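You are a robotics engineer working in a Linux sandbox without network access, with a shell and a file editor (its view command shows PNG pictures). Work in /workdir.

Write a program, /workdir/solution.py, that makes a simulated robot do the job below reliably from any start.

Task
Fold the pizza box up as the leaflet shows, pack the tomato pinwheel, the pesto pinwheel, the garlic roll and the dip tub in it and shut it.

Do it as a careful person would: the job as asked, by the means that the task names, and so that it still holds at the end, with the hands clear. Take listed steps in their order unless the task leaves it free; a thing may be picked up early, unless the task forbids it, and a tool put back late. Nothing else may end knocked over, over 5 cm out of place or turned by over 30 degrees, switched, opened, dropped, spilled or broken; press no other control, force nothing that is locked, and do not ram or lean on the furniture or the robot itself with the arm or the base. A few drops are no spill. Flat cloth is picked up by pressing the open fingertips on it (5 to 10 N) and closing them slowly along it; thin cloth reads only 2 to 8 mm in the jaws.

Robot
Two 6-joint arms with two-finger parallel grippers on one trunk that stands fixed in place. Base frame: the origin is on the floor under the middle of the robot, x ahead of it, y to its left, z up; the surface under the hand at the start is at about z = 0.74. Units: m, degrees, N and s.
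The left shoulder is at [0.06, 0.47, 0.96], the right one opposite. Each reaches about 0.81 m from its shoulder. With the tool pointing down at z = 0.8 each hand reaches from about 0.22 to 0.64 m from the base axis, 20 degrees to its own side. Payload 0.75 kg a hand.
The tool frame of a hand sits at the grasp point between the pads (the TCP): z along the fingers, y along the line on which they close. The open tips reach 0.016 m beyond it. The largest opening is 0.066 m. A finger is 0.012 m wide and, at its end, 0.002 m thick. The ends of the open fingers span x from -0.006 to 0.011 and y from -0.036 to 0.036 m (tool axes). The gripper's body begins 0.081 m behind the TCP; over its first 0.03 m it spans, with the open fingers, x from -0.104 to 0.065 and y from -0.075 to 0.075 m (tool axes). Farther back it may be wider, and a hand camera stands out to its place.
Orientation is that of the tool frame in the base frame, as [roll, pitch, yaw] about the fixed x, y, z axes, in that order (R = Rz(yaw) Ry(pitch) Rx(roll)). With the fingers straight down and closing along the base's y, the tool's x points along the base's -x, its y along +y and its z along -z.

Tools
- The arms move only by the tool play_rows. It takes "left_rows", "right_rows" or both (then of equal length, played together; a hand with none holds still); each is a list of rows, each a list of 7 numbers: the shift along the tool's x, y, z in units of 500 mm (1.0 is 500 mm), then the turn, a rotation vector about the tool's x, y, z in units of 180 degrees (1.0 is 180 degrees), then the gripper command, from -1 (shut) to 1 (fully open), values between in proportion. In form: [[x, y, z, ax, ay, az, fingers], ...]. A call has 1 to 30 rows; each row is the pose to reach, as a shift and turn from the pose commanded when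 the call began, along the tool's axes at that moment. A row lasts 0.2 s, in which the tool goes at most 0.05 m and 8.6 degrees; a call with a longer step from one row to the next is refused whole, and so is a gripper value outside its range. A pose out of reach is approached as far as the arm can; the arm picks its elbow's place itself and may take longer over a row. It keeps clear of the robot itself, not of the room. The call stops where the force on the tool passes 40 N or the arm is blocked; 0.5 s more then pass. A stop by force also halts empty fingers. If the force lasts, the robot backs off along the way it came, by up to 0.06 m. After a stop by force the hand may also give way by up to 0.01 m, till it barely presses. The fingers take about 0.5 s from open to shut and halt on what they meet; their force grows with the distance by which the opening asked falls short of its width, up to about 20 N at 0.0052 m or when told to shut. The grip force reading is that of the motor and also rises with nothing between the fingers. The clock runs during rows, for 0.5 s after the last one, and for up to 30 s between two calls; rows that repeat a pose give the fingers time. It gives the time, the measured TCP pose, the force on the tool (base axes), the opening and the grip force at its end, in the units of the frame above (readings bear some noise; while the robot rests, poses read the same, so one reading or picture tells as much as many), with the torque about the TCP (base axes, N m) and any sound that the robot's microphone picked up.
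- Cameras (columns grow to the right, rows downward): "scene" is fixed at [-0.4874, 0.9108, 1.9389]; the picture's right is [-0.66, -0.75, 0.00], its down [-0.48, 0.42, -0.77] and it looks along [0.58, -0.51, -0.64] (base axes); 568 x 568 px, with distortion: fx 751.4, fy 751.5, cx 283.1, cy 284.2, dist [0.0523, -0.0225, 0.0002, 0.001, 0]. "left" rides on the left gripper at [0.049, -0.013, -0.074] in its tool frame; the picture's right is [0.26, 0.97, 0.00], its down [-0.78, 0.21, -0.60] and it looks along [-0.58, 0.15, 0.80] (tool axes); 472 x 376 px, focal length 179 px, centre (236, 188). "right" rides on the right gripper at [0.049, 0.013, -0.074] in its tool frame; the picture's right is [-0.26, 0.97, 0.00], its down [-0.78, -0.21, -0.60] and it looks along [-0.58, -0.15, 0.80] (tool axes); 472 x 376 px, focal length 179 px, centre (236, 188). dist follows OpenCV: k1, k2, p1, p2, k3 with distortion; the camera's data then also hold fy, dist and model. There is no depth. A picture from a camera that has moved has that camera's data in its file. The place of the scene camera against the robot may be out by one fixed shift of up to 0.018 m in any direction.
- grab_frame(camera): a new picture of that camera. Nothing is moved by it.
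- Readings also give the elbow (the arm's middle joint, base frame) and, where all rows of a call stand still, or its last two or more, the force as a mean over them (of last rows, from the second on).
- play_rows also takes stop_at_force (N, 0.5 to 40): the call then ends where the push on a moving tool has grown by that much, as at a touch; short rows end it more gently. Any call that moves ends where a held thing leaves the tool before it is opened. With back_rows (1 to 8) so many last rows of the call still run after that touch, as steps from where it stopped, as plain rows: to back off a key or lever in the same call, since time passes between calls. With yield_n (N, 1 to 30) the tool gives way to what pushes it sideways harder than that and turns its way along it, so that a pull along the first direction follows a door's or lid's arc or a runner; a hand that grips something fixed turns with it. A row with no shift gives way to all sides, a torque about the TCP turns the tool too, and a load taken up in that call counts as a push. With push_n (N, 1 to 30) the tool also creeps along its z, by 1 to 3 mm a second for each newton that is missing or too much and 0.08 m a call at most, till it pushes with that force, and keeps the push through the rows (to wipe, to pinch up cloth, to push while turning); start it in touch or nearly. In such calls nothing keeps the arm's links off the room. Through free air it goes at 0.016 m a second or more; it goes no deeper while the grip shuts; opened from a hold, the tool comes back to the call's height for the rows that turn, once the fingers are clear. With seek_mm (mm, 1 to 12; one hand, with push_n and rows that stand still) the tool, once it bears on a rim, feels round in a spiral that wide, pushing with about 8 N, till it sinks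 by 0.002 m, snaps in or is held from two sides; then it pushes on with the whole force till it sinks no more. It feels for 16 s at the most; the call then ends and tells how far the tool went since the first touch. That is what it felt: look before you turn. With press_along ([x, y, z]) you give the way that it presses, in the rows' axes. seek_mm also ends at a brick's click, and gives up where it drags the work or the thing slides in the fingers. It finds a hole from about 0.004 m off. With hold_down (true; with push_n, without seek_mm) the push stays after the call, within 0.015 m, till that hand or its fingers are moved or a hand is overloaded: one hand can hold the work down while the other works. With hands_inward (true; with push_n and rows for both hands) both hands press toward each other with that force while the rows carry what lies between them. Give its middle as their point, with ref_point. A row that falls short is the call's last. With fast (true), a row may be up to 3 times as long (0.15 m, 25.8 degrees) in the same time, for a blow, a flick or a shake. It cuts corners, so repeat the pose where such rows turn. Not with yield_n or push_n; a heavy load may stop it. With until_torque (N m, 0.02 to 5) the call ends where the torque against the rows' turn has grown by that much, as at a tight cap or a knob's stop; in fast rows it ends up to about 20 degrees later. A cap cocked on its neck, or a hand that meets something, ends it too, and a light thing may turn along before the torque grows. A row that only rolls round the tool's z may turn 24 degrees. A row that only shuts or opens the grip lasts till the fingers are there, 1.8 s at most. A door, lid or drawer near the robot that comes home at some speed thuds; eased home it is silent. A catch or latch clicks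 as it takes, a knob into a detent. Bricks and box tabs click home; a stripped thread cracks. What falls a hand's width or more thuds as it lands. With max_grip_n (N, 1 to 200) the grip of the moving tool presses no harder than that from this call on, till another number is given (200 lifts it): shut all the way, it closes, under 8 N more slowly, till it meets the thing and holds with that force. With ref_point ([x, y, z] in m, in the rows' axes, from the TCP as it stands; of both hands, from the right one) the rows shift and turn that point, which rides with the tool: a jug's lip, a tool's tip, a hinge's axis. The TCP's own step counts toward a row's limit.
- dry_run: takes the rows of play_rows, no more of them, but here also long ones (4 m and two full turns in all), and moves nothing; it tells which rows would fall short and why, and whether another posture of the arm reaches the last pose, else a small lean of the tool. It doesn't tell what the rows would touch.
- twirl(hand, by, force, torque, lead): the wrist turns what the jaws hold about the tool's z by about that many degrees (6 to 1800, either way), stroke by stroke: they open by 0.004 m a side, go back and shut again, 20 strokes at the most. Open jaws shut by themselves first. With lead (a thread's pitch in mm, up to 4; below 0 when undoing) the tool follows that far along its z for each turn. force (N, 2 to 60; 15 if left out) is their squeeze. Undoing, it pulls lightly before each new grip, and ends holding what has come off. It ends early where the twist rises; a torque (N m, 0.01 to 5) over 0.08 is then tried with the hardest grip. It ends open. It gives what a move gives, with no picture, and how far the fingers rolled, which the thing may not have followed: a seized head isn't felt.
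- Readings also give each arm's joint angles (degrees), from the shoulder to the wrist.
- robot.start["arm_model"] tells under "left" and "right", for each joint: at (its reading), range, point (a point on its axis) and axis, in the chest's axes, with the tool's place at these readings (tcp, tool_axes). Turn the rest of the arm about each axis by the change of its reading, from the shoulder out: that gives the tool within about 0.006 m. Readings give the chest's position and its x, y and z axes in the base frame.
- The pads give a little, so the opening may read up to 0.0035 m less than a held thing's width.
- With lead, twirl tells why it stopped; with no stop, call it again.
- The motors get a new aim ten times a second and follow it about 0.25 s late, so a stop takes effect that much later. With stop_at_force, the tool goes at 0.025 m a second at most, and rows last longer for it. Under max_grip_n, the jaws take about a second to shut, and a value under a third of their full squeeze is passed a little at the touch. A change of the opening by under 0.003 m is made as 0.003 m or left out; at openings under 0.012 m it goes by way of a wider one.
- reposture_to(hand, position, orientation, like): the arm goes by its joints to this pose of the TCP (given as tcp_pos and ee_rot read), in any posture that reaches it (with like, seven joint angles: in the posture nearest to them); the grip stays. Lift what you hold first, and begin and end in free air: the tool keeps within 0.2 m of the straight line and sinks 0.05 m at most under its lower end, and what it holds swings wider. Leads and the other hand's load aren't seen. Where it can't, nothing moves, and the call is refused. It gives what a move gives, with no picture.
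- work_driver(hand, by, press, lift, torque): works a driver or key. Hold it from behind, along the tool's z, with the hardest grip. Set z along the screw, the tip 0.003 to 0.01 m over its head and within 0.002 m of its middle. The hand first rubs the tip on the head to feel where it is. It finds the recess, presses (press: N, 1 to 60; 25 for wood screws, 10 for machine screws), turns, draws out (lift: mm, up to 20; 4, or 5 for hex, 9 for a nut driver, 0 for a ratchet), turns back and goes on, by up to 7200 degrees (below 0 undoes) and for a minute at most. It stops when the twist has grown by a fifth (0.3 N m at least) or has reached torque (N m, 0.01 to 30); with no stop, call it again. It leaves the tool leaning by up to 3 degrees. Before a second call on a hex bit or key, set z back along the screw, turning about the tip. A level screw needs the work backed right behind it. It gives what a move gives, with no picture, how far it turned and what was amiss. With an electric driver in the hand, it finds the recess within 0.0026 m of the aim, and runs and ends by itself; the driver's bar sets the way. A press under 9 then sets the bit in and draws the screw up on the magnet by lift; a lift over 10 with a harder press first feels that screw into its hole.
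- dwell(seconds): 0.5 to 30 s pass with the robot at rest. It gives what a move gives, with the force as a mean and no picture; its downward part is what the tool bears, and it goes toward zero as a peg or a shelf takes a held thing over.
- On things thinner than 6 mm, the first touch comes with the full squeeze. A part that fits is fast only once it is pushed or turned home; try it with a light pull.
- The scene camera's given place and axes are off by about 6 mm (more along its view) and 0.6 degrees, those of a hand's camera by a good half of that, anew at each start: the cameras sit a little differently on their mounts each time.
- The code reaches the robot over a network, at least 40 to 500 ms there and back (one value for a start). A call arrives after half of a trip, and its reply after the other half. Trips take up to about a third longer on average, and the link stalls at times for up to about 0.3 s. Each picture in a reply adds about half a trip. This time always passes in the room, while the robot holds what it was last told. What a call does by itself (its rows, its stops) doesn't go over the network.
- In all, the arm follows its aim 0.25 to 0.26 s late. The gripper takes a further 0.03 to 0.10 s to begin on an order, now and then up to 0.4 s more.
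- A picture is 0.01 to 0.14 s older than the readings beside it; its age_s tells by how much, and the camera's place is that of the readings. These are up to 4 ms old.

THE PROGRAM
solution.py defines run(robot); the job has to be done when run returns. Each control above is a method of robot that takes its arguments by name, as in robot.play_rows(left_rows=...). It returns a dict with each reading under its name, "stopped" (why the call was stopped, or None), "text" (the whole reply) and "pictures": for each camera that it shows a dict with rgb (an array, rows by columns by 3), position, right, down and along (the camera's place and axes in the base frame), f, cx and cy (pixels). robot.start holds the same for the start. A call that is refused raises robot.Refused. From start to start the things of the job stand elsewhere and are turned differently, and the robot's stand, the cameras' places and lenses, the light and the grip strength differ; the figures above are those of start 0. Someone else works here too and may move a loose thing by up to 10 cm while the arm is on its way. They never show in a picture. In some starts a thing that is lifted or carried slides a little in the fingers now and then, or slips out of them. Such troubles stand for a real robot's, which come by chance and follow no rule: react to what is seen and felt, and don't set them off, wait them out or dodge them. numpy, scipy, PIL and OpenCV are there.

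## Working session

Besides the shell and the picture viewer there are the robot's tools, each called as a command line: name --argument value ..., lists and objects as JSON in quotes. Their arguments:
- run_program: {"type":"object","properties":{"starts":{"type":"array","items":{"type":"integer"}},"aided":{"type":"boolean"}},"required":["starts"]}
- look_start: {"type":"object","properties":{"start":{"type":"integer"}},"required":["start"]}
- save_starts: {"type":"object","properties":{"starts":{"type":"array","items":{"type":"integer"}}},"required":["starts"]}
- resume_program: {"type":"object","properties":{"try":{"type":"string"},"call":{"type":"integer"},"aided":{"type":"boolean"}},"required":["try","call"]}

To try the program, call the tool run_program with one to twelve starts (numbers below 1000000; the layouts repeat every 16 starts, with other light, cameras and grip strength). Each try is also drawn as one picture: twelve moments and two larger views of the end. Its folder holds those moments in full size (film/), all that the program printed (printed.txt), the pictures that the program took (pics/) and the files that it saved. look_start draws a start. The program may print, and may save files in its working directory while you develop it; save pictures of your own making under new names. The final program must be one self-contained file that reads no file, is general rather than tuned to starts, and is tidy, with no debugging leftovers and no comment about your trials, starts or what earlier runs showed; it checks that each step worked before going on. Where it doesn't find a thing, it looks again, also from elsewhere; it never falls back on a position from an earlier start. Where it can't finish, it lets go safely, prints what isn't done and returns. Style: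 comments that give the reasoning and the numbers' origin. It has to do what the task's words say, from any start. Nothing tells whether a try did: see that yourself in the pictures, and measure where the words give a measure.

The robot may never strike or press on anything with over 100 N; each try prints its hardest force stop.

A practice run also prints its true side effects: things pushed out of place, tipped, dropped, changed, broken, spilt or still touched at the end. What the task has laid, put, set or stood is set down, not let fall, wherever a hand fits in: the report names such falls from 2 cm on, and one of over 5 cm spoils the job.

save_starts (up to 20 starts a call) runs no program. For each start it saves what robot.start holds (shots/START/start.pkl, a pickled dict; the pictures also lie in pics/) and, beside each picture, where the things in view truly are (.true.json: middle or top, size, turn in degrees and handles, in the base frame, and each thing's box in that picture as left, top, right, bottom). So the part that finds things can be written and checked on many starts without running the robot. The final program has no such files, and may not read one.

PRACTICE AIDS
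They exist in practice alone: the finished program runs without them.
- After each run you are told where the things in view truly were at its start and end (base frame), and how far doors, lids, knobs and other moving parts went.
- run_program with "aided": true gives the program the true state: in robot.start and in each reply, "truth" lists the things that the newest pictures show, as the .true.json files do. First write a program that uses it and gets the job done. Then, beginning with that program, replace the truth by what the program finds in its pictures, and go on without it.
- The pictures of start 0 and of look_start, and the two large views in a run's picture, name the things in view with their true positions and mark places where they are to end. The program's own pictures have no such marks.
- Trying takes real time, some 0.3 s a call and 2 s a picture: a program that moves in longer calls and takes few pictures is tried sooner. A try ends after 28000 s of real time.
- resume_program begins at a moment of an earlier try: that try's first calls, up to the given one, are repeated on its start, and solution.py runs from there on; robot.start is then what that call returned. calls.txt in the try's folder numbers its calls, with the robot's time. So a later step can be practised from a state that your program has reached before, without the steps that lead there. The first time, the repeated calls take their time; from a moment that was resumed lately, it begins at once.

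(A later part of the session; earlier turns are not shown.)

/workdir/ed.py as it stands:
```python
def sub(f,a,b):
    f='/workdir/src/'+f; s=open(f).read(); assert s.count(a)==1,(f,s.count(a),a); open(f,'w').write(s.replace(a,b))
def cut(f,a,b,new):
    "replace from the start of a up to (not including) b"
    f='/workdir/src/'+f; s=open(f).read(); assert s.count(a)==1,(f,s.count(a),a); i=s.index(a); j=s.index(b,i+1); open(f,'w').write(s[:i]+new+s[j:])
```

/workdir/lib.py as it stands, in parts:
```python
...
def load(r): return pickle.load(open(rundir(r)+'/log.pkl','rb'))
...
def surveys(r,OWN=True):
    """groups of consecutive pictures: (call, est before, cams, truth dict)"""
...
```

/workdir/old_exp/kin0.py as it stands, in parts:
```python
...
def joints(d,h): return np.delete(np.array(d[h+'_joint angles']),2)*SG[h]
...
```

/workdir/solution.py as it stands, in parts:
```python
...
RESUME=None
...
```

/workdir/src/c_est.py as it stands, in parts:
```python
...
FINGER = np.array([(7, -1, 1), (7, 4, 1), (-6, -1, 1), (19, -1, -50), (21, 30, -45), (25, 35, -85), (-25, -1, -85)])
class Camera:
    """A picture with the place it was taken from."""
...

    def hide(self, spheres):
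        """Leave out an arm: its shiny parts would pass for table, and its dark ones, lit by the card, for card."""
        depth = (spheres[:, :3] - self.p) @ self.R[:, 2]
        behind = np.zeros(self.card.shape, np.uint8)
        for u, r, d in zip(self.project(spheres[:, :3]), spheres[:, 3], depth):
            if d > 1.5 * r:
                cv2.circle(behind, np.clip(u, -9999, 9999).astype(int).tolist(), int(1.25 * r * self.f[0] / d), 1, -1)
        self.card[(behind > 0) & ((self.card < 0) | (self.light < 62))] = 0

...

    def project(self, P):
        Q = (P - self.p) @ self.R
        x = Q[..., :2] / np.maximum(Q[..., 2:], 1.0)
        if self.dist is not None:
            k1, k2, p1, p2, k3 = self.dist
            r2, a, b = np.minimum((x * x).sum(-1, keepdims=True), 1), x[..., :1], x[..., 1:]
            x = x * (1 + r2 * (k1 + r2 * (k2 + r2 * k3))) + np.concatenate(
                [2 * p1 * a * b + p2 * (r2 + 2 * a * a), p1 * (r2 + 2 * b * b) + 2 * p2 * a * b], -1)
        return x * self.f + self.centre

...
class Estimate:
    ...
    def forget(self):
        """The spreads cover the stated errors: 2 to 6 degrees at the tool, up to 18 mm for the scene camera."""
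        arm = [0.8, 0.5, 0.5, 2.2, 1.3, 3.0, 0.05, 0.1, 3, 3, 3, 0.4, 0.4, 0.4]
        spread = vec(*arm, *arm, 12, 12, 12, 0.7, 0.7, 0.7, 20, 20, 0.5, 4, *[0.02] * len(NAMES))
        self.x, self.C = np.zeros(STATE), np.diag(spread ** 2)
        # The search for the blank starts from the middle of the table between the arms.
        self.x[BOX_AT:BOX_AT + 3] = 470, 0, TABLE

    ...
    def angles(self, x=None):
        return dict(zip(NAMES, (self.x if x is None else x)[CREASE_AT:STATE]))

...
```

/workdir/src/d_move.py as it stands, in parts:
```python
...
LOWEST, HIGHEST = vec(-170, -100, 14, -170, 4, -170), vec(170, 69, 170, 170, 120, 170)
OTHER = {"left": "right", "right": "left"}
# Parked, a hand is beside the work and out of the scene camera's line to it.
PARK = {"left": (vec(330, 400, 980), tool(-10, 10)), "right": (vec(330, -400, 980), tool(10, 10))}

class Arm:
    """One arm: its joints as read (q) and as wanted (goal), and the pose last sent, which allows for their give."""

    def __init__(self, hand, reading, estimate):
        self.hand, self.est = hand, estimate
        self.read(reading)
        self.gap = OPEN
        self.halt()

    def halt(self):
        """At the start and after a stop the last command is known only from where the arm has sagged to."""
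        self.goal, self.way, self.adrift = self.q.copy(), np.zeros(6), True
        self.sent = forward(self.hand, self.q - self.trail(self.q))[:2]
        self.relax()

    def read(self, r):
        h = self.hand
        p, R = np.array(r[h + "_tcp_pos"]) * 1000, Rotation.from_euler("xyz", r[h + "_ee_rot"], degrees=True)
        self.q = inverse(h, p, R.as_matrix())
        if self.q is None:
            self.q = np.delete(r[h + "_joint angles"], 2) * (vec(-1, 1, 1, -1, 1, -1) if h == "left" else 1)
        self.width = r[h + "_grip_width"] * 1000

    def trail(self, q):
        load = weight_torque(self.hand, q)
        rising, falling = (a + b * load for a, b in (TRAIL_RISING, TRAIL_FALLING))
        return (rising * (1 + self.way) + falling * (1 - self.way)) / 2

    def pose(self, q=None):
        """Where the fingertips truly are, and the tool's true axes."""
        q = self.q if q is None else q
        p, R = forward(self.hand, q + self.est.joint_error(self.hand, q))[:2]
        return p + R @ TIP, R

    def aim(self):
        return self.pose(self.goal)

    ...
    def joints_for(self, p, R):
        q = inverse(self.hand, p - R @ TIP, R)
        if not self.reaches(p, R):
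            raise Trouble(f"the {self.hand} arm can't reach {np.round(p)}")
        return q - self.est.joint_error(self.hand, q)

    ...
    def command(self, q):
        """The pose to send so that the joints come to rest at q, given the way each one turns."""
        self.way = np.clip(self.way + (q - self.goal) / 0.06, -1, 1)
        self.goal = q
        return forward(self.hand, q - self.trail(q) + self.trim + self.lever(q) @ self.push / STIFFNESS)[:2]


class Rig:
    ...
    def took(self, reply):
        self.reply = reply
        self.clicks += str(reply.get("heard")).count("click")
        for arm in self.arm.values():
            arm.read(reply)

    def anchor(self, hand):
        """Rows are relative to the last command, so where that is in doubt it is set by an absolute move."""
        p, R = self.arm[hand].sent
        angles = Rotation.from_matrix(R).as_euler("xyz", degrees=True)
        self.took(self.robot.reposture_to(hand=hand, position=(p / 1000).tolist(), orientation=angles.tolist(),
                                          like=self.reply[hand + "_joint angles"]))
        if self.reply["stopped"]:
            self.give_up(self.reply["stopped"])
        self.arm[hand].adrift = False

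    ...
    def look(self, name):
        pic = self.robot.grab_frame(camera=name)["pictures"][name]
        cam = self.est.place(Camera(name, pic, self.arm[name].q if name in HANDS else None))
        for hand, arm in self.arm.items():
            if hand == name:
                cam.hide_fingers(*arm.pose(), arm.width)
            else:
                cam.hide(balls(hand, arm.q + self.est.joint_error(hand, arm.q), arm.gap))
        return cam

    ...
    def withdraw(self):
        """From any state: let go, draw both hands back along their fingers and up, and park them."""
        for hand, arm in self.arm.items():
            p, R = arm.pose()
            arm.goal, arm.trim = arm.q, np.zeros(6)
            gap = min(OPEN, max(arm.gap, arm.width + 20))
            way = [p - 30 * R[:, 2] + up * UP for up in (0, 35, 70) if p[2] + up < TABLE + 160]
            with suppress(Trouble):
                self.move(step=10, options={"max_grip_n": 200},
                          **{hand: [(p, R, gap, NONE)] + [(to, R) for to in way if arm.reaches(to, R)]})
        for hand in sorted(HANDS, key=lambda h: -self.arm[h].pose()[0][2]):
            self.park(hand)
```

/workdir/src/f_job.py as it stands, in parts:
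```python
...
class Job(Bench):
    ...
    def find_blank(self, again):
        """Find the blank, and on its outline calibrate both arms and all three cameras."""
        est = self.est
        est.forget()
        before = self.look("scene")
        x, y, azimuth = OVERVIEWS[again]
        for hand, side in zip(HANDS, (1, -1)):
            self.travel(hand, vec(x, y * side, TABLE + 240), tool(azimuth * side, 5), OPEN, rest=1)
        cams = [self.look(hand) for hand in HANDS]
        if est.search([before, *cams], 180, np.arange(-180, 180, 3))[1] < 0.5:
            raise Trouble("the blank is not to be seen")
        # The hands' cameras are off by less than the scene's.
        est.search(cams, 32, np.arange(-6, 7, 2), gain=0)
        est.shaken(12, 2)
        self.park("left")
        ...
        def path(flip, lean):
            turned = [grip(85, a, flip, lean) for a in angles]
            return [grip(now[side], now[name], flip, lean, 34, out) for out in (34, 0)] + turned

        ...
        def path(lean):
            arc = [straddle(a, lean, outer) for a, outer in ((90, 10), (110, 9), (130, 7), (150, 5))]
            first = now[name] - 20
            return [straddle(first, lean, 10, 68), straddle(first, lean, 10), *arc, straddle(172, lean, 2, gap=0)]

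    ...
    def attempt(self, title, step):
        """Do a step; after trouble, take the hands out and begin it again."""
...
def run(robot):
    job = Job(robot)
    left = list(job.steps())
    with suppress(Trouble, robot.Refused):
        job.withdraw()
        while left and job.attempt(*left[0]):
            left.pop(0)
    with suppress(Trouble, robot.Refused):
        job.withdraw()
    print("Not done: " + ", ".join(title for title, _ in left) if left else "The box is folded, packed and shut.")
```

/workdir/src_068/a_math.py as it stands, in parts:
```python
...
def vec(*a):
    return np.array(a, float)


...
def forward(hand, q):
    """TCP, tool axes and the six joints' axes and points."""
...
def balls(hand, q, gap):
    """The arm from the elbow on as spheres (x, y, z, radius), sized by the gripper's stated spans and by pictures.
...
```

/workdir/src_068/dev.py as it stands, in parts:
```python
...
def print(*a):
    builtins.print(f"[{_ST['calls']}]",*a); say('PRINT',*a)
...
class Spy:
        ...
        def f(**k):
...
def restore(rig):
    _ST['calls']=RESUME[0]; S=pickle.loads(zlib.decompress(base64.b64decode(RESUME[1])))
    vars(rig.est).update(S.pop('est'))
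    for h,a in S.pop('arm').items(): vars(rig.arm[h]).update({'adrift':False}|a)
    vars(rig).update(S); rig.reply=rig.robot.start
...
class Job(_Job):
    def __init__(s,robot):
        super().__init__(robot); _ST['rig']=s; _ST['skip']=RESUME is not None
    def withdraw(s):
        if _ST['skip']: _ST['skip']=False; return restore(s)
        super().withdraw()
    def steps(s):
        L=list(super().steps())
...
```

```bash
cd /workdir && cat t24.py ed.py; nproc
```

```text
from lib import *
import re,multiprocessing as mp
def scores(est,cams,options):
    sc=np.zeros((len(options),len(cams)))
    for k,option in enumerate(options):
        panels = fold({**est.angles(), **option}, *est.box())
        outlines = [RIMS[name] @ R.T + t for name, (R, t) in panels.items()]
        for j,cam in enumerate(cams):
            covered = np.zeros(cam.card.shape, np.uint8)
            for P in outlines: cv2.fillPoly(covered, [np.clip(cam.project(P) * 4, -40000, 40000).astype(np.int32)], 1, shift=2)
            at=next(iter(option)); R, t = est.panels()[at]; pixel = norm(R @ RIMS[at].mean(0) + t - cam.p) / cam.f[0]
            rim = np.ones((2 * round(2.5 / pixel) + 1,) * 2)
            sc[k,j]=pixel ** 2 * (np.sum(cam.card[cv2.dilate(covered, rim) > 0] > 0)- np.sum(cam.card[cv2.erode(covered, rim) > 0] < 0))
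    return sc
def one(r):
    lines=[(int(m[1]),m[2]) for l in open(rundir(r)+'/log.txt') if (m:=re.match(r'\[(\d+)\] (.*)',l))]
    out={}
    for own in (False,True):
        for c,est,cams,T in surveys(r,own):
            if len(cams)<3: continue
            cams=cams[:3]; prev=[l for k,l in lines if k<c and not l.startswith((' ','OFFSET','=='))]; nxt=[l for k,l in lines if k>=c and l.startswith('== done')]
            if not prev or not nxt and 'seat_tabs' not in prev[-1]: continue
            p=prev[-1]; title=nxt[0][8:].split(' t ')[0] if nxt else ''; A=est.angles()
            if p.startswith('seat_tabs'):
                kind='front_stands'; O=[dict(zip(FRONT,s)) for s in [(89.5,85,94),(42, 0, 0), (52, 30, 10), (52, 55, 25), (52, 45, 50), (52, 32, 70)]]; good=[o['front']>80 for o in O]
            elif p.startswith(('lift<crease','park<lid_flap')) and 'crease' in ' '.join(prev[-4:]) or p.startswith('raise_front') and len(prev)>2 and prev[-2].startswith('raise_front'):
                n={'the far side':'far','the near side':'near','raising the front wall':'front'}.get(title,title[4:]); kind=n
                if n not in NAMES: continue
                O=[{n:a} for a in (A[n],*range(0,101,10))]; least={'far':62,'near':62,'front':25,'flap':37}.get(n,79); good=[o[n]>=least for o in O]
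                if n in T and T[n]['now']<least: continue
            elif p.startswith(('tuck','lift<shut','shut')) and A['lid']>50 and T['lid']['now']>88:
                kind='shut:'+p.split()[0]; st=((88,91),(85,80),(88,68),(52,52),(52,25),(30,5),(8,0),(12,60),(12,110)); O=[{'back':b,'lid':l} for b,l in st]; good=[b+l>174 for b,l in st]; est.expect('flap',88,1)
            elif p.startswith('raise_lid') and T['back']['now']>70 and T['lid']['now']<25:
                kind='lid up'; st=((90,10),(88,91),(85,80),(88,68),(52,52),(52,25),(30,5),(8,0),(12,60),(12,110)); O=[{'back':b,'lid':l} for b,l in st]; good=[k==0 for k in range(len(st))]
            else: continue
            S=scores(est,cams,O); s=S.sum(1); s[0]+=500; good=np.array(good)
            w=np.flatnonzero(~good)[s[~good].argmax()]; g=np.flatnonzero(good)[s[good].argmax()]
            out.setdefault((kind,r,c),[]).append((s[g]-s[w],np.round(S[g]-S[w])))
    return out
if __name__=='__main__':
    R=[d.split('/')[-1] for p in sys.argv[1:] for d in sorted(glob.glob(f'runs/{p}*'))]
    D={}
    for o in mp.Pool(4).map(one,R): D.update(o)
    pickle.dump(D,open('t24.pkl','wb'))
    for kind in sorted({k[0] for k in D}):
        K=[k for k in D if k[0]==kind and len(D[k])==2]
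        for j in (0,1): print(kind,len(K),'own' if j else 'old',np.sort([D[k][j][0] for k in K]).round()[[0,1,2,3,len(K)//2]] if len(K)>3 else [D[k][j][0] for k in K],'worst',(w:=min(K,key=lambda k:D[k][j][0]))[1:],D[w][j][1])
def sub(f,a,b):
    f='/workdir/src/'+f; s=open(f).read(); assert s.count(a)==1,(f,s.count(a),a); open(f,'w').write(s.replace(a,b))
def cut(f,a,b,new):
    "replace from the start of a up to (not including) b"
    f='/workdir/src/'+f; s=open(f).read(); assert s.count(a)==1,(f,s.count(a),a); i=s.index(a); j=s.index(b,i+1); open(f,'w').write(s[:i]+new+s[j:])
2
```

```bash
cd /workdir && cat lib.py; cat > /tmp/e.py <<'E'
import sys; sys.path.insert(0,'/workdir')
from ed import *
sub('d_move.py','''class Arm:
    """One arm''','''def bent(q):
    """A nearly straight elbow (11 degrees) may snap through the wrong way; drawing it in costs a few mm only."""
    return q + max(0, 25 - q[2]) * vec(0, -0.5, 1, 0, -0.5, 0)


class Arm:
    """One arm''')
sub('d_move.py','''        self.goal, self.way, self.adrift = self.q.copy(), np.zeros(6), True
        self.sent = forward(self.hand, self.q - self.trail(self.q))[:2]''','''        self.goal, self.way, self.adrift = bent(self.q), np.zeros(6), True
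        self.rest_joints = self.goal
        self.sent = forward(self.hand, self.goal - self.trail(self.goal))[:2]''')
sub('d_move.py','''        self.rest_joints = self.goal
''','')
sub('d_move.py','''            self.q = np.delete(r[h + "_joint angles"], 2) * (vec(-1, 1, 1, -1, 1, -1) if h == "left" else 1)''','''            self.q = np.delete(r[h + "_joint angles"], 2) * SENSE[h]''')
sub('d_move.py','''OTHER = {''','''# The left arm's joints are read mirrored, and the third of the seven readings is a joint that doesn't exist.
SENSE = {"left": vec(-1, 1, 1, -1, 1, -1), "right": np.ones(6)}
OTHER = {''')
sub('d_move.py','''        angles = Rotation.from_matrix(R).as_euler("xyz", degrees=True)
        self.took(self.robot.reposture_to(hand=hand, position=(p / 1000).tolist(), orientation=angles.tolist(),
                                          like=self.reply[hand + "_joint angles"]))''','''        angles = Rotation.from_matrix(R).as_euler("xyz", degrees=True)
        like = np.insert(bent(self.arm[hand].q) * SENSE[hand], 2, 0)
        self.took(self.robot.reposture_to(hand=hand, position=(p / 1000).tolist(), orientation=angles.tolist(),
                                          like=like.tolist()))''')
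sub('d_move.py','''            p, R = arm.pose()
            arm.goal, arm.trim = arm.q, np.zeros(6)
''','''            arm.goal, arm.trim = bent(arm.q), np.zeros(6)
            p, R = arm.aim()
''')
sub('f_job.py','''        est = self.est
        est.forget()
''','''        est = self.est
        est.forget()
        if not again:
            self.withdraw()
''')
sub('f_job.py','''    with suppress(Trouble, robot.Refused):
        job.withdraw()
        while left and job.attempt(*left[0]):
            left.pop(0)
''','''    while left and job.attempt(*left[0]):
        left.pop(0)
''')
sub('dev.py','''_ST['rig']=s; _ST['skip']=RESUME is not None
    def withdraw(s):
        if _ST['skip']: _ST['skip']=False; return restore(s)
        super().withdraw()
''','''_ST['rig']=s
        if RESUME: restore(s)
''')
E
python3 /tmp/e.py && python3 build.py "stop=finding" && grep -n "brush" -A8 src/d_move.py | head -30
```

```text
import glob,pickle,sys,json
_g=glob
for _f in sorted(_g.glob('/workdir/src/[a-y]_*.py')): exec(compile(open(_f).read(),_f,'exec'))
from mont import mont
np.set_printoptions(precision=1, suppress=True, linewidth=220)
def rundir(r): return sorted(_g.glob(f'/workdir/runs/{r}*'))[0]
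def load(r): return pickle.load(open(rundir(r)+'/log.pkl','rb'))
def camof(e):
    (name,p),=e['pictures'].items(); p=dict(p); p['rgb']=cv2.imdecode(e['jpg'],1)
    est=Estimate(); est.x=e['x'].copy(); est.C=e['C'].copy()
    return est,est.place(Camera(name,p,e['arm'][name][3] if name in HANDS else None))
SHORT={'right side':'near','left side':'far','right front ear':'near front ear','left front ear':'far front ear','right back ear':'near back ear','left back ear':'far back ear','front wall':'front','wall top':'top','inner wall':'inner','back wall':'back','lid':'lid','lid flap':'flap','right lid wing':'near wing','left lid wing':'far wing'}
def surveys(r,OWN=True):
    """groups of consecutive pictures: (call, est before, cams, truth dict)"""
    L=load(r); T={}; out=[]; grp=[]
    for e in L+[{}]:
        if 'jpg' not in e and grp:
            est=camof(grp[0])[0]; cams=[]
            for g in grp:
                c=est.place(camof(g)[1]); cams.append(c)
                for h in HANDS:
                    if h==c.name:
                        if OWN: a=Arm.__new__(Arm); a.hand,a.est,a.q=h,est,g['arm'][h][3]; c.hide_fingers(*a.pose(),g[h+'_grip_width']*1000 if h+'_grip_width' in g else g['arm'][h][4])
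                    else: c.hide(balls(h,g['arm'][h][3],g[h+'_grip_width']*1000 if h+'_grip_width' in g else 66))
            out.append((grp[0]['call'],est,cams,dict(T))); grp=[]
        for t in e.get('truth',[]) or []:
            n=t['name'].replace('pizza box ',''); T[SHORT.get(n,n)]=t
        if 'jpg' in e: grp.append(e)
    return out
def perr(e,T):
    b=T['pizza box']; return e.x[BOX_AT:BOX_AT+4][[0,1,3]]-np.r_[np.array(b['centre'][:2])*1000,wrap(b['yaw']+180)]
155:            brush = re.search(r"row (\d+) \((\w+) hand\): the held thing left", stopped or "")
156:            if brush and poses[brush[2]][first + int(brush[1]) - 1][2] > 0:
157-                # Card between open fingers passes for a held thing. Nothing is lost, so take up the commands again.
158:                first += int(brush[1])
159-                for h, arm in self.arm.items():
160-                    arm.sent = poses[h][first - 1][:2] if h in tracks else arm.sent
161-                    self.anchor(h)
162-            elif stopped:
163-                self.give_up(stopped)
164-            else:
165-                first += 30
166-
```

run_program --starts '[1103,2004]' --aided true

```text
start 1103: the program ran to its end; ended at 108 s after 52 calls; force stops 0; side effects: none; picture: runs/080_start1103/film.png
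truly, at the start (base frame, m): pizza box middle [0.462, -0.059, 0.741], turned 172.0 degrees; tomato pinwheel middle [0.397, 0.281, 0.764], turned -74.0 degrees; pizza box inside top [0.461, -0.06, 0.743], turned 172.0 degrees; pesto pinwheel middle [0.471, 0.328, 0.764], turned 56.0 degrees; garlic roll middle [0.513, 0.251, 0.767], turned -104.0 degrees; dip tub middle [0.585, 0.299, 0.767], turned -104.0 degrees; serving board middle [0.49, 0.29, 0.746], turned -104.0 degrees; pizza box right side middle [0.356, -0.044, 0.741], turned to 0.0 degrees (shut 90.0, open 0.0); pizza box right front ear middle [0.371, 0.067, 0.741], turned to -0.0 degrees (shut 90.0, open 0.0); pizza box right back ear middle [0.341, -0.155, 0.741], turned to 0.0 degrees (shut 90.0, open 0.0); pizza box front wall middle [0.476, 0.052, 0.741], turned to -0.0 degrees (shut 90.0, open 0.0); pizza box wall top middle [0.48, 0.08, 0.741], turned to -0.0 degrees (shut 90.0, open 0.0); pizza box inner wall middle [0.484, 0.108, 0.741], turned to 0.0 degrees (shut 90.0, open 0.0); pizza box back wall middle [0.447, -0.169, 0.741], turned to -0.0 degrees (shut 90.0, open 0.0); pizza box right lid wing middle [0.337, -0.265, 0.741], turned to 0.0 degrees (shut 90.0, open 0.0); pizza box left side middle [0.567, -0.073, 0.741], turned to 0.0 degrees (shut 90.0, open 0.0)
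truly, at the end (base frame, m): pizza box middle [0.462, -0.059, 0.741], turned 172.0 degrees; tomato pinwheel middle [0.397, 0.281, 0.764], turned -74.0 degrees; pizza box inside top [0.461, -0.06, 0.743], turned 172.0 degrees; pesto pinwheel middle [0.471, 0.328, 0.764], turned 56.0 degrees; garlic roll middle [0.513, 0.251, 0.767], turned -104.0 degrees; dip tub middle [0.585, 0.299, 0.767], turned -104.0 degrees; pizza box lid flap middle [0.419, -0.376, 0.741], turned to 0.0 degrees (shut 90.0, open 0.0); pizza box right lid wing middle [0.337, -0.265, 0.741], turned to 0.0 degrees (shut 90.0, open 0.0); pizza box lid middle [0.433, -0.275, 0.741], turned to 0.0 degrees (shut 90.0, open 0.0); serving board middle [0.49, 0.29, 0.746], turned -104.0 degrees; pizza box left lid wing middle [0.528, -0.291, 0.741], turned to 0.0 degrees (shut 90.0, open 0.0); pizza box right back ear middle [0.341, -0.155, 0.741], turned to 0.0 degrees (shut 90.0, open 0.0); pizza box back wall middle [0.447, -0.169, 0.741], turned to -0.0 degrees (shut 90.0, open 0.0); pizza box left back ear middle [0.552, -0.183, 0.741], turned to 0.0 degrees (shut 90.0, open 0.0); pizza box inner wall middle [0.484, 0.108, 0.741], turned to 0.0 degrees (shut 90.0, open 0.0); pizza box right front ear middle [0.371, 0.067, 0.741], turned to -0.0 degrees (shut 90.0, open 0.0)
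truly, parts that move: pizza box right side turns from 90 (shut) to 0 (open) degrees: 0 at the start, 0 to 0 on the way, 0 at the end; pizza box right front ear turns from 90 (shut) to 0 (open) degrees: -0 at the start, -0 to -0 on the way, -0 at the end; pizza box right back ear turns from 90 (shut) to 0 (open) degrees: 0 at the start, 0 to 0 on the way, 0 at the end; pizza box front wall turns from 90 (shut) to 0 (open) degrees: -0 at the start, -0 to -0 on the way, -0 at the end; pizza box wall top turns from 90 (shut) to 0 (open) degrees: -0 at the start, -0 to -0 on the way, -0 at the end; pizza box inner wall turns from 90 (shut) to 0 (open) degrees: 0 at the start, 0 to 0 on the way, 0 at the end; pizza box back wall turns from 90 (shut) to 0 (open) degrees: -0 at the start, -0 to -0 on the way, -0 at the end; pizza box right lid wing turns from 90 (shut) to 0 (open) degrees: 0 at the start, 0 to 0 on the way, 0 at the end
[5] finding the blank: stopped in row 29 (right hand): the arm was blocked; the commanded pose is now the measured one

start 2004: the program ran to its end; ended at 110 s after 47 calls; force stops 0; side effects: none; picture: runs/080_start2004/film.png
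truly, at the start (base frame, m): pizza box middle [0.476, -0.06, 0.741], turned -162.0 degrees; tomato pinwheel middle [0.427, 0.258, 0.764], turned -46.0 degrees; pizza box inside top [0.477, -0.062, 0.743], turned -162.0 degrees; pesto pinwheel middle [0.47, 0.335, 0.764], turned 84.0 degrees; garlic roll middle [0.543, 0.287, 0.767], turned -76.0 degrees; dip tub middle [0.584, 0.363, 0.767], turned -76.0 degrees; serving board middle [0.505, 0.31, 0.746], turned -76.0 degrees; pizza box right front ear middle [0.34, 0.013, 0.741], turned to -0.0 degrees (shut 90.0, open 0.0); pizza box right side middle [0.375, -0.094, 0.741], turned to 0.0 degrees (shut 90.0, open 0.0); pizza box front wall middle [0.441, 0.046, 0.741], turned to -0.0 degrees (shut 90.0, open 0.0); pizza box wall top middle [0.432, 0.073, 0.741], turned to -0.0 degrees (shut 90.0, open 0.0); pizza box inner wall middle [0.424, 0.099, 0.741], turned to 0.0 degrees (shut 90.0, open 0.0); pizza box right back ear middle [0.409, -0.199, 0.741], turned to 0.0 degrees (shut 90.0, open 0.0); pizza box left front ear middle [0.542, 0.08, 0.741], turned to -0.0 degrees (shut 90.0, open 0.0); pizza box back wall middle [0.511, -0.167, 0.741], turned to -0.0 degrees (shut 90.0, open 0.0); pizza box left side middle [0.577, -0.027, 0.741], turned to 0.0 degrees (shut 90.0, open 0.0)
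truly, at the end (base frame, m): pizza box middle [0.476, -0.06, 0.741], turned -162.0 degrees; tomato pinwheel middle [0.427, 0.258, 0.764], turned -46.0 degrees; pizza box inside top [0.477, -0.062, 0.743], turned -162.0 degrees; pesto pinwheel middle [0.47, 0.335, 0.764], turned 84.0 degrees; garlic roll middle [0.543, 0.287, 0.767], turned -76.0 degrees; dip tub middle [0.584, 0.363, 0.767], turned -76.0 degrees; pizza box right lid wing middle [0.453, -0.301, 0.741], turned to 0.0 degrees (shut 90.0, open 0.0); serving board middle [0.505, 0.31, 0.746], turned -76.0 degrees; pizza box right back ear middle [0.409, -0.199, 0.741], turned to 0.0 degrees (shut 90.0, open 0.0); pizza box lid flap middle [0.576, -0.365, 0.741], turned to 0.0 degrees (shut 90.0, open 0.0); pizza box lid middle [0.544, -0.268, 0.741], turned to 0.0 degrees (shut 90.0, open 0.0); pizza box back wall middle [0.511, -0.167, 0.741], turned to -0.0 degrees (shut 90.0, open 0.0); pizza box inner wall middle [0.424, 0.099, 0.741], turned to 0.0 degrees (shut 90.0, open 0.0); pizza box right side middle [0.375, -0.094, 0.741], turned to 0.0 degrees (shut 90.0, open 0.0); pizza box wall top middle [0.432, 0.073, 0.741], turned to -0.0 degrees (shut 90.0, open 0.0); pizza box left lid wing middle [0.636, -0.241, 0.741], turned to 0.0 degrees (shut 90.0, open 0.0)
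truly, parts that move: pizza box right front ear turns from 90 (shut) to 0 (open) degrees: -0 at the start, -0 to -0 on the way, -0 at the end; pizza box right side turns from 90 (shut) to 0 (open) degrees: 0 at the start, 0 to 0 on the way, 0 at the end; pizza box front wall turns from 90 (shut) to 0 (open) degrees: -0 at the start, -0 to -0 on the way, -0 at the end; pizza box wall top turns from 90 (shut) to 0 (open) degrees: -0 at the start, -0 to -0 on the way, -0 at the end; pizza box inner wall turns from 90 (shut) to 0 (open) degrees: 0 at the start, 0 to 0 on the way, 0 at the end; pizza box right back ear turns from 90 (shut) to 0 (open) degrees: 0 at the start, 0 to 0 on the way, 0 at the end; pizza box left front ear turns from 90 (shut) to 0 (open) degrees: -0 at the start, -0 to -0 on the way, -0 at the end; pizza box back wall turns from 90 (shut) to 0 (open) degrees: -0 at the start, -0 to -0 on the way, -0 at the end
```

```bash
cd /workdir && cat > /tmp/a.py <<'E'
import pickle,glob,numpy as np
np.set_printoptions(precision=1,suppress=True,linewidth=200)
L=pickle.load(open('runs/080_start1103/log.pkl','rb'))
for e in L[:12]:
    print(e['call'],e['fn'],e['right_joint angles'],e['right_tcp_pos'],e['right_ee_rot'],e.get('stopped'))
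    if 'arm' in e: print('   goal',e['arm']['right'][0],'q',e['arm']['right'][3], e['arm']['right'][2][0])
E
python3 /tmp/a.py
```

```text
1 reposture_to [63.9, 50.4, 0.0, 10.7, 0.0, 120.8, 63.9] [0.291, 0.0015, 1.051] [-178.3, -0.8, -180.0] None
   goal [ 63.9  43.   25.    0.1 113.7  63.9] q [ 63.9  50.   11.    0.1 120.7  63.9] [ 287.6   -4.5 1067.4]
2 play_rows [63.9, 50.4, 0.0, 10.7, 0.0, 120.8, 63.9] [0.291, 0.0015, 1.0509] [-178.3, -0.8, -180.0] None
   goal [ 63.9  43.   25.    0.1 113.7  63.9] q [ 63.9  50.4  10.7   0.  120.8  63.9] [ 287.6   -4.5 1067.4]
3 reposture_to [63.9, 53.1, 0.0, 2.1, 0.1, 125.5, 63.9] [0.2884, -0.0031, 1.0633] [-179.4, -0.4, -180.0] None
   goal [ 63.9  43.2  25.    0.  113.6  63.9] q [ 63.9  50.4  10.7   0.  120.8  63.9] [ 287.6   -4.5 1067.4]
4 play_rows [63.9, 53.6, 0.0, 1.8, 0.2, 125.7, 63.9] [0.288, -0.0026, 1.0605] [-179.1, -0.6, -179.9] None
   goal [ 63.9  43.2  25.    0.  113.6  63.9] q [ 63.9  44.   20.7   0.1 116.1  63.9] [ 288.2   -4.1 1065.2]
5 play_rows [34.6, 51.8, 0.0, 1.0, -1.5, 127.1, 27.4] [0.4838, -0.1828, 1.0802] [-179.0, 0.7, -173.8] stopped in row 29 (right hand): the arm was blocked; the commanded pose is now the measured one
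   goal [ 15.2 -20.2 123.6  -1.   66.7   5.5] q [ 63.9  44.2  20.9   0.2 116.   63.9] [ 329.8 -401.4 1002.8]
6 reposture_to [34.6, 51.8, 0.0, 1.0, -1.5, 127.1, 27.4] [0.4838, -0.1827, 1.0801] [-179.0, 0.7, -173.8] None
   goal [ 34.6  39.9  25.   -1.4 114.9  27.8] q [ 34.6  41.5  21.9  -1.4 116.5  27.8] [ 480.1 -185.4 1094.7]
7 play_rows [34.6, 51.8, 0.0, 1.1, -1.5, 127.1, 27.4] [0.4838, -0.1827, 1.08] [-179.0, 0.6, -173.8] None
   goal [ 34.6  39.9  25.   -1.4 114.9  27.8] q [ 34.6  41.5  21.9  -1.4 116.5  27.8] [ 480.1 -185.4 1094.7]
8 reposture_to [34.6, 50.2, 0.0, 2.4, -1.6, 126.6, 27.5] [0.4822, -0.1842, 1.0888] [-179.3, 1.4, -173.9] None
   goal [ 34.6  39.9  25.   -1.3 115.   27.8] q [ 34.6  41.7  21.5  -1.3 116.8  27.8] [ 480.1 -185.4 1094.7]
9 play_rows [34.6, 50.3, 0.0, 2.2, -1.6, 126.6, 27.5] [0.4822, -0.1842, 1.089] [-179.3, 1.5, -173.9] None
   goal [ 34.6  39.9  25.   -1.3 115.   27.8] q [ 34.6  41.2  20.6  -1.4 117.3  27.8] [ 480.  -185.4 1094.4]
10 play_rows [15.3, -20.4, 0.0, 123.5, -0.9, 66.9, 5.8] [0.3288, -0.3994, 0.9969] [179.9, 10.0, -170.2] None
   goal [ 15.2 -20.2 123.6  -1.   66.7   5.5] q [ 34.6  41.   21.   -1.5 117.1  27.8] [ 329.5 -400.4 1002.8]
11 play_rows [15.3, -20.5, 0.0, 123.8, -0.9, 66.8, 5.8] [0.3279, -0.3996, 0.9963] [179.9, 10.0, -170.2] None
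   goal [ 15.2 -20.2 123.6  -1.   66.7   5.5] q [ 15.3 -20.4 123.6  -0.9  66.9   5.8] [ 329.5 -400.4 1002.8]Traceback (most recent call last):
  File "/tmp/a.py", line 5, in <module>
    print(e['call'],e['fn'],e['right_joint angles'],e['right_tcp_pos'],e['right_ee_rot'],e.get('stopped'))
                            ~^^^^^^^^^^^^^^^^^^^^^^
KeyError: 'right_joint angles'
```

```bash
cd /workdir && cat > /tmp/a.py <<'E'
import pickle,glob,numpy as np
np.set_printoptions(precision=1,suppress=True,linewidth=200)
for d in sorted(glob.glob('runs/078*')+glob.glob('runs/066*')):
    try: L=pickle.load(open(d+'/log.pkl','rb'))
    except Exception as e: continue
    o=[]
    for h in ('left','right'):
        A=[(e[h+'_joint angles'][3],e['call']) for e in L[8:] if h+'_joint angles' in e]
        o.append(sorted(A)[:1])
    print(d,o)
E
python3 /tmp/a.py
```

```text
runs/066_start58 [[(39.2, 157)], [(52.9, 136)]]
runs/066_start59 [[(32.5, 175)], [(51.9, 146)]]
runs/066_start60 [[(33.6, 176)], [(47.3, 147)]]
runs/066_start61 [[(38.5, 91)], [(52.3, 135)]]
runs/066_start62 [[(33.3, 175)], [(48.6, 146)]]
runs/066_start63 [[(37.1, 103)], [(52.6, 145)]]
runs/066_start65 [[(37.9, 167)], [(51.8, 146)]]
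runs/066_start70 [[(33.5, 175)], [(51.4, 146)]]
runs/078_start1100 [[(30.6, 175)], [(48.1, 146)]]
runs/078_start1101 [[(31.6, 92)], [(50.9, 135)]]
runs/078_start1102 [[(30.0, 175)], [(50.3, 146)]]
runs/078_start1103 [[(106.8, 9)], [(1.5, 9)]]
runs/078_start1104 [[(33.6, 104)], [(51.6, 147)]]
runs/078_start1105 [[(39.6, 103)], [(54.0, 146)]]
runs/078_start1106 [[(32.0, 165)], [(49.4, 136)]]
runs/078_start1107 [[(34.7, 176)], [(47.8, 147)]]
```

```bash
cd /workdir && cat > /tmp/e.py <<'E'
import sys; sys.path.insert(0,'/workdir')
from ed import *
sub('d_move.py','''    """A nearly straight elbow (11 degrees) may snap through the wrong way; drawing it in costs a few mm only."""
    return q + max(0, 25 - q[2]) * vec(0, -0.5, 1, 0, -0.5, 0)''','''    """The elbow is straight at 11 degrees, and near there it may give the wrong way; so draw such an arm in."""
    return q + (50 - q[2]) * vec(0, -0.5, 1, 0, -0.5, 0) * (q[2] < 24)''')
E
python3 /tmp/e.py && python3 build.py "stop=finding"
cp t24.py t25.py && python3 - <<'E'
s=open('/workdir/t25.py').read()
s=s.replace("    for own in (False,True):\n        for c,est,cams,T in surveys(r,own):","""    for own in (False,True):
        Camera.hide_fingers=ALT if own else ORIG
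        for c,est,cams,T in surveys(r,True):""")
s=s.replace("def one(r):","""ORIG=Camera.hide_fingers
def ALT(self,tips,R,gap):
    m=np.zeros(self.card.shape,np.uint8)
    for side in (1, -1):
        corners = self.project((FINGER + Y * gap / 2) * vec(1, side, 1) @ R.T + tips)
        cv2.fillConvexPoly(m, cv2.convexHull(corners.astype(np.int32)), 1)
    self.card[(m > 0) & ((self.card < 0) | (self.light < 62))] = 0
def one(r):""").replace('mp.Pool(4)','mp.Pool(2)').replace('t24.pkl','t25.pkl')
open('/workdir/t25.py','w').write(s)
E
OMP_NUM_THREADS=1 timeout 570 python3 t25.py 063 066 069 078
```

```text
far 26 old [ 6324.  6895.  7033.  7055. 10976.] worst ('066_start61', 78) [1295. 3483. 1046.]
far 26 own [ 6324.  6895.  7033.  7055. 10976.] worst ('066_start61', 78) [1295. 3483. 1046.]
far wing 25 old [ 189.  270.  311.  323. 1555.] worst ('063_start53', 272) [   0. -311.    0.]
far wing 25 own [ 237.  307.  359.  604. 1580.] worst ('063_start53', 272) [   0. -280.   17.]
flap 25 old [ 384.  514.  558.  607. 1111.] worst ('066_start62', 303) [   0. -102.  -13.]
flap 25 own [ 384.  558.  600.  607. 1364.] worst ('066_start62', 303) [   0. -102.  -13.]
front 26 old [3435. 4442. 5026. 5047. 7249.] worst ('078_start1104', 190) [   7. 3429.    0.]
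front 26 own [3435. 4674. 5169. 5618. 7510.] worst ('078_start1104', 190) [   7. 3429.    0.]
front_stands 26 old [2344. 4140. 4176. 4294. 5452.] worst ('078_start1107', 213) [   0. 1844.    0.]
front_stands 26 own [2344. 4140. 4176. 4294. 5452.] worst ('078_start1107', 213) [   0. 1844.    0.]
lid up 25 old [5567. 5614. 6484. 6555. 8832.] worst ('078_start1105', 386) [  74.  234. 4759.]
lid up 25 own [5868. 5911. 7117. 7135. 9273.] worst ('078_start1105', 386) [  74.  461. 4833.]
near 26 old [ 443.  580.  602.  602. 1212.] worst ('063_start50', 107) [-24. -10. -23.]
near 26 own [ 443.  580.  602.  602. 1212.] worst ('063_start50', 107) [-24. -10. -23.]
near wing 25 old [ 645.  724.  763.  792. 1878.] worst ('063_start57', 268) [  0.   0. 145.]
near wing 25 own [ 728.  737.  758.  783. 1780.] worst ('069_start1007', 256) [  2.   0. 226.]
shut:shut 19 old [6418. 6990. 7131. 7145. 7414.] worst ('066_start59', 395) [ -43. 3544. 2418.]
shut:shut 19 own [6403. 6968. 7107. 7111. 7414.] worst ('066_start59', 395) [ -43. 3544. 2402.]
shut:shut<noisy 6 old [7024. 7524. 7532. 7633. 7633.] worst ('078_start1105', 409) [  71. 4579. 1874.]
shut:shut<noisy 6 own [7011. 7524. 7532. 7633. 7633.] worst ('078_start1105', 409) [  71. 4579. 1860.]
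shut:tuck<<genexpr> 25 old [6093. 6569. 6885. 6994. 8428.] worst ('078_start1102', 401) [   0. 3678. 1914.]
shut:tuck<<genexpr> 25 own [6033. 6561. 6831. 6979. 8379.] worst ('078_start1102', 401) [   0. 3678. 1855.]
```

run_program --starts '[1103]'

```text
start 1103: the program ran to its end; ended at 38 s after 20 calls; force stops 0; side effects: none; picture: runs/081_start1103/film.png
truly, at the start (base frame, m): pizza box middle [0.462, -0.059, 0.741], turned 172.0 degrees; tomato pinwheel middle [0.397, 0.281, 0.764], turned -74.0 degrees; pizza box inside top [0.461, -0.06, 0.743], turned 172.0 degrees; pesto pinwheel middle [0.471, 0.328, 0.764], turned 56.0 degrees; garlic roll middle [0.513, 0.251, 0.767], turned -104.0 degrees; dip tub middle [0.585, 0.299, 0.767], turned -104.0 degrees; serving board middle [0.49, 0.29, 0.746], turned -104.0 degrees; pizza box right side middle [0.356, -0.044, 0.741], turned to 0.0 degrees (shut 90.0, open 0.0); pizza box right front ear middle [0.371, 0.067, 0.741], turned to -0.0 degrees (shut 90.0, open 0.0); pizza box right back ear middle [0.341, -0.155, 0.741], turned to 0.0 degrees (shut 90.0, open 0.0); pizza box front wall middle [0.476, 0.052, 0.741], turned to -0.0 degrees (shut 90.0, open 0.0); pizza box wall top middle [0.48, 0.08, 0.741], turned to -0.0 degrees (shut 90.0, open 0.0); pizza box inner wall middle [0.484, 0.108, 0.741], turned to 0.0 degrees (shut 90.0, open 0.0); pizza box back wall middle [0.447, -0.169, 0.741], turned to -0.0 degrees (shut 90.0, open 0.0); pizza box right lid wing middle [0.337, -0.265, 0.741], turned to 0.0 degrees (shut 90.0, open 0.0); pizza box left side middle [0.567, -0.073, 0.741], turned to 0.0 degrees (shut 90.0, open 0.0)
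truly, at the end (base frame, m): pizza box middle [0.462, -0.059, 0.741], turned 172.0 degrees; tomato pinwheel middle [0.397, 0.281, 0.764], turned -74.0 degrees; pizza box inside top [0.461, -0.06, 0.743], turned 172.0 degrees; pesto pinwheel middle [0.471, 0.328, 0.764], turned 56.0 degrees; garlic roll middle [0.513, 0.251, 0.767], turned -104.0 degrees; dip tub middle [0.585, 0.299, 0.767], turned -104.0 degrees; serving board middle [0.49, 0.29, 0.746], turned -104.0 degrees; pizza box left lid wing middle [0.528, -0.291, 0.741], turned to 0.0 degrees (shut 90.0, open 0.0); pizza box lid middle [0.433, -0.275, 0.741], turned to 0.0 degrees (shut 90.0, open 0.0); pizza box left back ear middle [0.552, -0.183, 0.741], turned to 0.0 degrees (shut 90.0, open 0.0); pizza box lid flap middle [0.419, -0.376, 0.741], turned to 0.0 degrees (shut 90.0, open 0.0); pizza box back wall middle [0.447, -0.169, 0.741], turned to -0.0 degrees (shut 90.0, open 0.0); pizza box inner wall middle [0.484, 0.108, 0.741], turned to 0.0 degrees (shut 90.0, open 0.0); pizza box right front ear middle [0.371, 0.067, 0.741], turned to -0.0 degrees (shut 90.0, open 0.0); pizza box right lid wing middle [0.337, -0.265, 0.741], turned to 0.0 degrees (shut 90.0, open 0.0); pizza box wall top middle [0.48, 0.08, 0.741], turned to -0.0 degrees (shut 90.0, open 0.0)
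truly, parts that move: pizza box right side turns from 90 (shut) to 0 (open) degrees: 0 at the start, 0 to 0 on the way, 0 at the end; pizza box right front ear turns from 90 (shut) to 0 (open) degrees: -0 at the start, -0 to -0 on the way, -0 at the end; pizza box right back ear turns from 90 (shut) to 0 (open) degrees: 0 at the start, 0 to 0 on the way, 0 at the end; pizza box front wall turns from 90 (shut) to 0 (open) degrees: -0 at the start, -0 to -0 on the way, -0 at the end; pizza box wall top turns from 90 (shut) to 0 (open) degrees: -0 at the start, -0 to -0 on the way, -0 at the end; pizza box inner wall turns from 90 (shut) to 0 (open) degrees: 0 at the start, 0 to 0 on the way, 0 at the end; pizza box back wall turns from 90 (shut) to 0 (open) degrees: -0 at the start, -0 to -0 on the way, -0 at the end; pizza box right lid wing turns from 90 (shut) to 0 (open) degrees: 0 at the start, 0 to 0 on the way, 0 at the end
[5] finding the blank: stopped in row 22 (right hand): the arm was blocked; the commanded pose is now the measured one
[10] finding the blank: stopped in row 22 (right hand): the arm was blocked; the commanded pose is now the measured one
[15] finding the blank: stopped in row 22 (right hand): the arm was blocked; the commanded pose is now the measured one
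[20] finding the blank: stopped in row 22 (right hand): the arm was blocked; the commanded pose is now the measured one
```

```bash
cd /workdir && cat > /tmp/a.py <<'E'
import pickle,glob,numpy as np,sys
np.set_printoptions(precision=1,suppress=True,linewidth=200)
L=pickle.load(open(glob.glob('runs/'+sys.argv[1]+'*')[0]+'/log.pkl','rb'))
for e in L[:10]:
    if 'right_tcp_pos' not in e: continue
    print(e['call'],e['fn'],e['right_joint angles'],e['right_tcp_pos'],e['right_ee_rot'],e.get('stopped'),e['time'],[k for k in e if not k.startswith(('left','right'))][:14] if e['call']==3 else '')
    if 'arm' in e: print('   goal',e['arm']['right'][0],'q',e['arm']['right'][3], e['arm']['right'][2][0])
E
python3 /tmp/a.py 081; head -20 runs/081*/log.txt; grep -n "reposture" -r runs/081*/calls.txt | head
```

```text
1 reposture_to [63.9, 50.4, 0.0, 10.7, 0.0, 120.8, 63.9] [0.291, 0.0015, 1.051] [-178.3, -0.8, -180.0] None 0.8 
   goal [ 63.9  30.5  50.    0.1 101.2  63.9] q [ 63.9  50.   11.    0.1 120.7  63.9] [ 276.3  -27.7 1052.6]
2 play_rows [63.9, 50.4, 0.0, 10.7, 0.0, 120.8, 63.9] [0.291, 0.0015, 1.0509] [-178.3, -0.8, -180.0] None 1.5 
   goal [ 63.9  30.5  50.    0.1 101.2  63.9] q [ 63.9  50.4  10.7   0.  120.8  63.9] [ 276.3  -27.7 1052.6]
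3 reposture_to [63.9, 53.9, 0.0, 1.2, 0.0, 126.7, 63.9] [0.2876, -0.0053, 1.0606] [-178.4, -0.7, -180.0] None 3.0 ['stopped', 'time', 'chest position', 'chest axes', 'fn', 'call', 'pictures', 'x', 'arm']
   goal [ 63.9  30.8  50.   -0.  101.2  63.9] q [ 63.9  50.4  10.7   0.  120.8  63.9] [ 276.3  -27.7 1052.6]
4 play_rows [63.9, 53.9, 0.0, 1.2, 0.0, 126.7, 63.9] [0.2876, -0.0054, 1.0604] [-178.4, -0.7, -180.0] None 3.8 
   goal [ 63.9  30.8  50.   -0.  101.2  63.9] q [ 63.9  43.9  21.3  -0.1 116.5  63.9] [ 276.8  -27.3 1050.5]
5 play_rows [34.2, 53.9, 0.0, 1.0, -1.2, 127.1, 27.5] [0.4889, -0.183, 1.0612] [-178.2, -1.3, -174.1] stopped in row 22 (right hand): the arm was blocked; the commanded pose is now the measured one 9.3 
   goal [ 15.2 -20.2 123.6  -1.   66.7   5.5] q [ 63.9  43.8  21.7  -0.1 116.3  63.9] [ 329.8 -401.4 1002.8]
6 reposture_to [34.2, 53.9, 0.0, 1.0, -1.2, 127.1, 27.5] [0.4889, -0.183, 1.0611] [-178.2, -1.3, -174.1] None 10.1 
   goal [ 34.2  29.5  50.   -1.1 102.5  27.8] q [ 34.2  43.7  21.7  -1.1 116.6  27.8] [ 464.5 -199.9 1060.9]
7 play_rows [34.2, 53.9, 0.0, 1.1, -1.2, 127.1, 27.5] [0.4889, -0.183, 1.061] [-178.2, -1.3, -174.1] None 10.9 
   goal [ 34.2  29.5  50.   -1.1 102.5  27.8] q [ 34.2  43.6  21.8  -1.1 116.5  27.8] [ 464.5 -199.9 1060.9]
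8 reposture_to [34.2, 52.7, 0.0, 1.9, -1.2, 126.6, 27.5] [0.488, -0.1834, 1.0683] [-178.6, -0.6, -174.1] None 12.6 
   goal [ 34.2  29.6  50.   -1.1 102.4  27.8] q [ 34.2  43.6  21.9  -1.1 116.5  27.8] [ 464.5 -199.9 1060.9]
9 play_rows [34.2, 52.7, 0.0, 1.9, -1.2, 126.6, 27.5] [0.488, -0.1834, 1.0683] [-178.6, -0.6, -174.1] None 13.3 
   goal [ 34.2  29.6  50.   -1.1 102.4  27.8] q [ 34.2  43.3  20.9  -1.1 117.   27.8] [ 464.6 -199.8 1060.7]
10 play_rows [25.9, 52.7, 0.0, 1.5, -1.3, 126.8, 17.5] [0.5246, -0.2483, 1.0698] [-178.7, -0.6, -172.4] stopped in row 22 (right hand): the arm was blocked; the commanded pose is now the measured one 18.9 
   goal [ 15.2 -20.2 123.6  -1.   66.7   5.5] q [ 34.2  43.3  20.9  -1.1 117.   27.8] [ 329.5 -400.4 1002.8]
[1] anchor<withdraw  
[2] withdraw<find_blank l1 w=66.0 F=3  
[3] anchor<withdraw  
[4] withdraw<find_blank r1 w=66.0 F=2  
[5] park<withdraw r22 w=66.0 F=9  !! stopped in row 22 (right hand): the arm was blocked; the commanded pose is now the measured one ['stopped in row 22 (right hand): the arm was blocked; the commanded pose is now the measured one'] 
[5] PRINT finding the blank: stopped in row 22 (right hand): the arm was blocked; the commanded pose is now the measured one
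[6] anchor<withdraw  
[7] withdraw l1 w=66.0 F=4  
[8] anchor<withdraw  
[9] withdraw r1 w=66.0 F=13  
[10] park<withdraw r22 w=66.0 F=2  !! stopped in row 22 (right hand): the arm was blocked; the commanded pose is now the measured one ['stopped in row 22 (right hand): the arm was blocked; the commanded pose is now the measured one'] 
[10] PRINT finding the blank: stopped in row 22 (right hand): the arm was blocked; the commanded pose is now the measured one
[11] anchor<withdraw  
[12] withdraw l1 w=66.0 F=2  
[13] anchor<withdraw  
[14] withdraw r1 w=66.0 F=12  
[15] park<withdraw r22 w=66.0 F=1  !! stopped in row 22 (right hand): the arm was blocked; the commanded pose is now the measured one ['stopped in row 22 (right hand): the arm was blocked; the commanded pose is now the measured one'] 
[15] PRINT finding the blank: stopped in row 22 (right hand): the arm was blocked; the commanded pose is now the measured one
[16] anchor<withdraw  
[17] withdraw l1 w=66.0 F=3  
1:1 0.8 s reposture_to
3:3 3.0 s reposture_to
6:6 10.1 s reposture_to
8:8 12.6 s reposture_to
11:11 19.6 s reposture_to
13:13 22.1 s reposture_to
16:16 29.2 s reposture_to
18:18 31.6 s reposture_to
```

```bash
cd /workdir && cat > /tmp/e.py <<'E'
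import sys; sys.path.insert(0,'/workdir')
from ed import *
cut('d_move.py','def bent(q):','class Arm:','')
sub('d_move.py','''bent(self.q), np.zeros(6), True
        self.sent = forward(self.hand, self.goal - self.trail(self.goal))[:2]''','''self.q.copy(), np.zeros(6), True
        self.sent = forward(self.hand, self.q - self.trail(self.q))[:2]''')
sub('d_move.py','bent(self.arm[hand].q) * SENSE','self.arm[hand].goal * SENSE')
sub('d_move.py','''            arm.goal, arm.trim = bent(arm.q), np.zeros(6)
            p, R = arm.aim()
''','''            if arm.q[2] < 24:
                # The elbow is straight at 11 degrees. Near there, rows may bend it the wrong way; so go by the joints.
                arm.sent = arm.command(arm.joints_for(*PARK[hand]))
                self.anchor(hand)
            p, R = arm.pose()
            arm.goal, arm.trim = arm.q, np.zeros(6)
''')
# one rule for both masks
cut('c_est.py','    def hide(self, spheres):','    def project(self, P):','''    def hide(self, mask):
        """Leave out the robot: its shiny parts would pass for table, and its dark ones, lit by the card, for card."""
        self.card[(mask > 0) & ((self.card < 0) | (self.light < 62))] = 0

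    def hide_arm(self, spheres):
        depth = (spheres[:, :3] - self.p) @ self.R[:, 2]
        mask = np.zeros(self.card.shape, np.uint8)
        for u, r, d in zip(self.project(spheres[:, :3]), spheres[:, 3], depth):
            if d > 1.5 * r:
                cv2.circle(mask, np.clip(u, -9999, 9999).astype(int).tolist(), int(1.25 * r * self.f[0] / d), 1, -1)
        self.hide(mask)

    def hide_fingers(self, tips, R, gap):
        """For the hand that carries the camera."""
        mask = np.zeros(self.card.shape, np.uint8)
        for side in (1, -1):
            corners = self.project((FINGER + Y * gap / 2) * vec(1, side, 1) @ R.T + tips)
            cv2.fillConvexPoly(mask, cv2.convexHull(corners.astype(np.int32)), 1)
        self.hide(mask)

''')
sub('d_move.py','cam.hide(balls(','cam.hide_arm(balls(')
E
python3 /tmp/e.py && sed -i 's/c.hide(balls/c.hide_arm(balls/' lib.py && python3 build.py "stop=finding"
```

```text
(no output)
```

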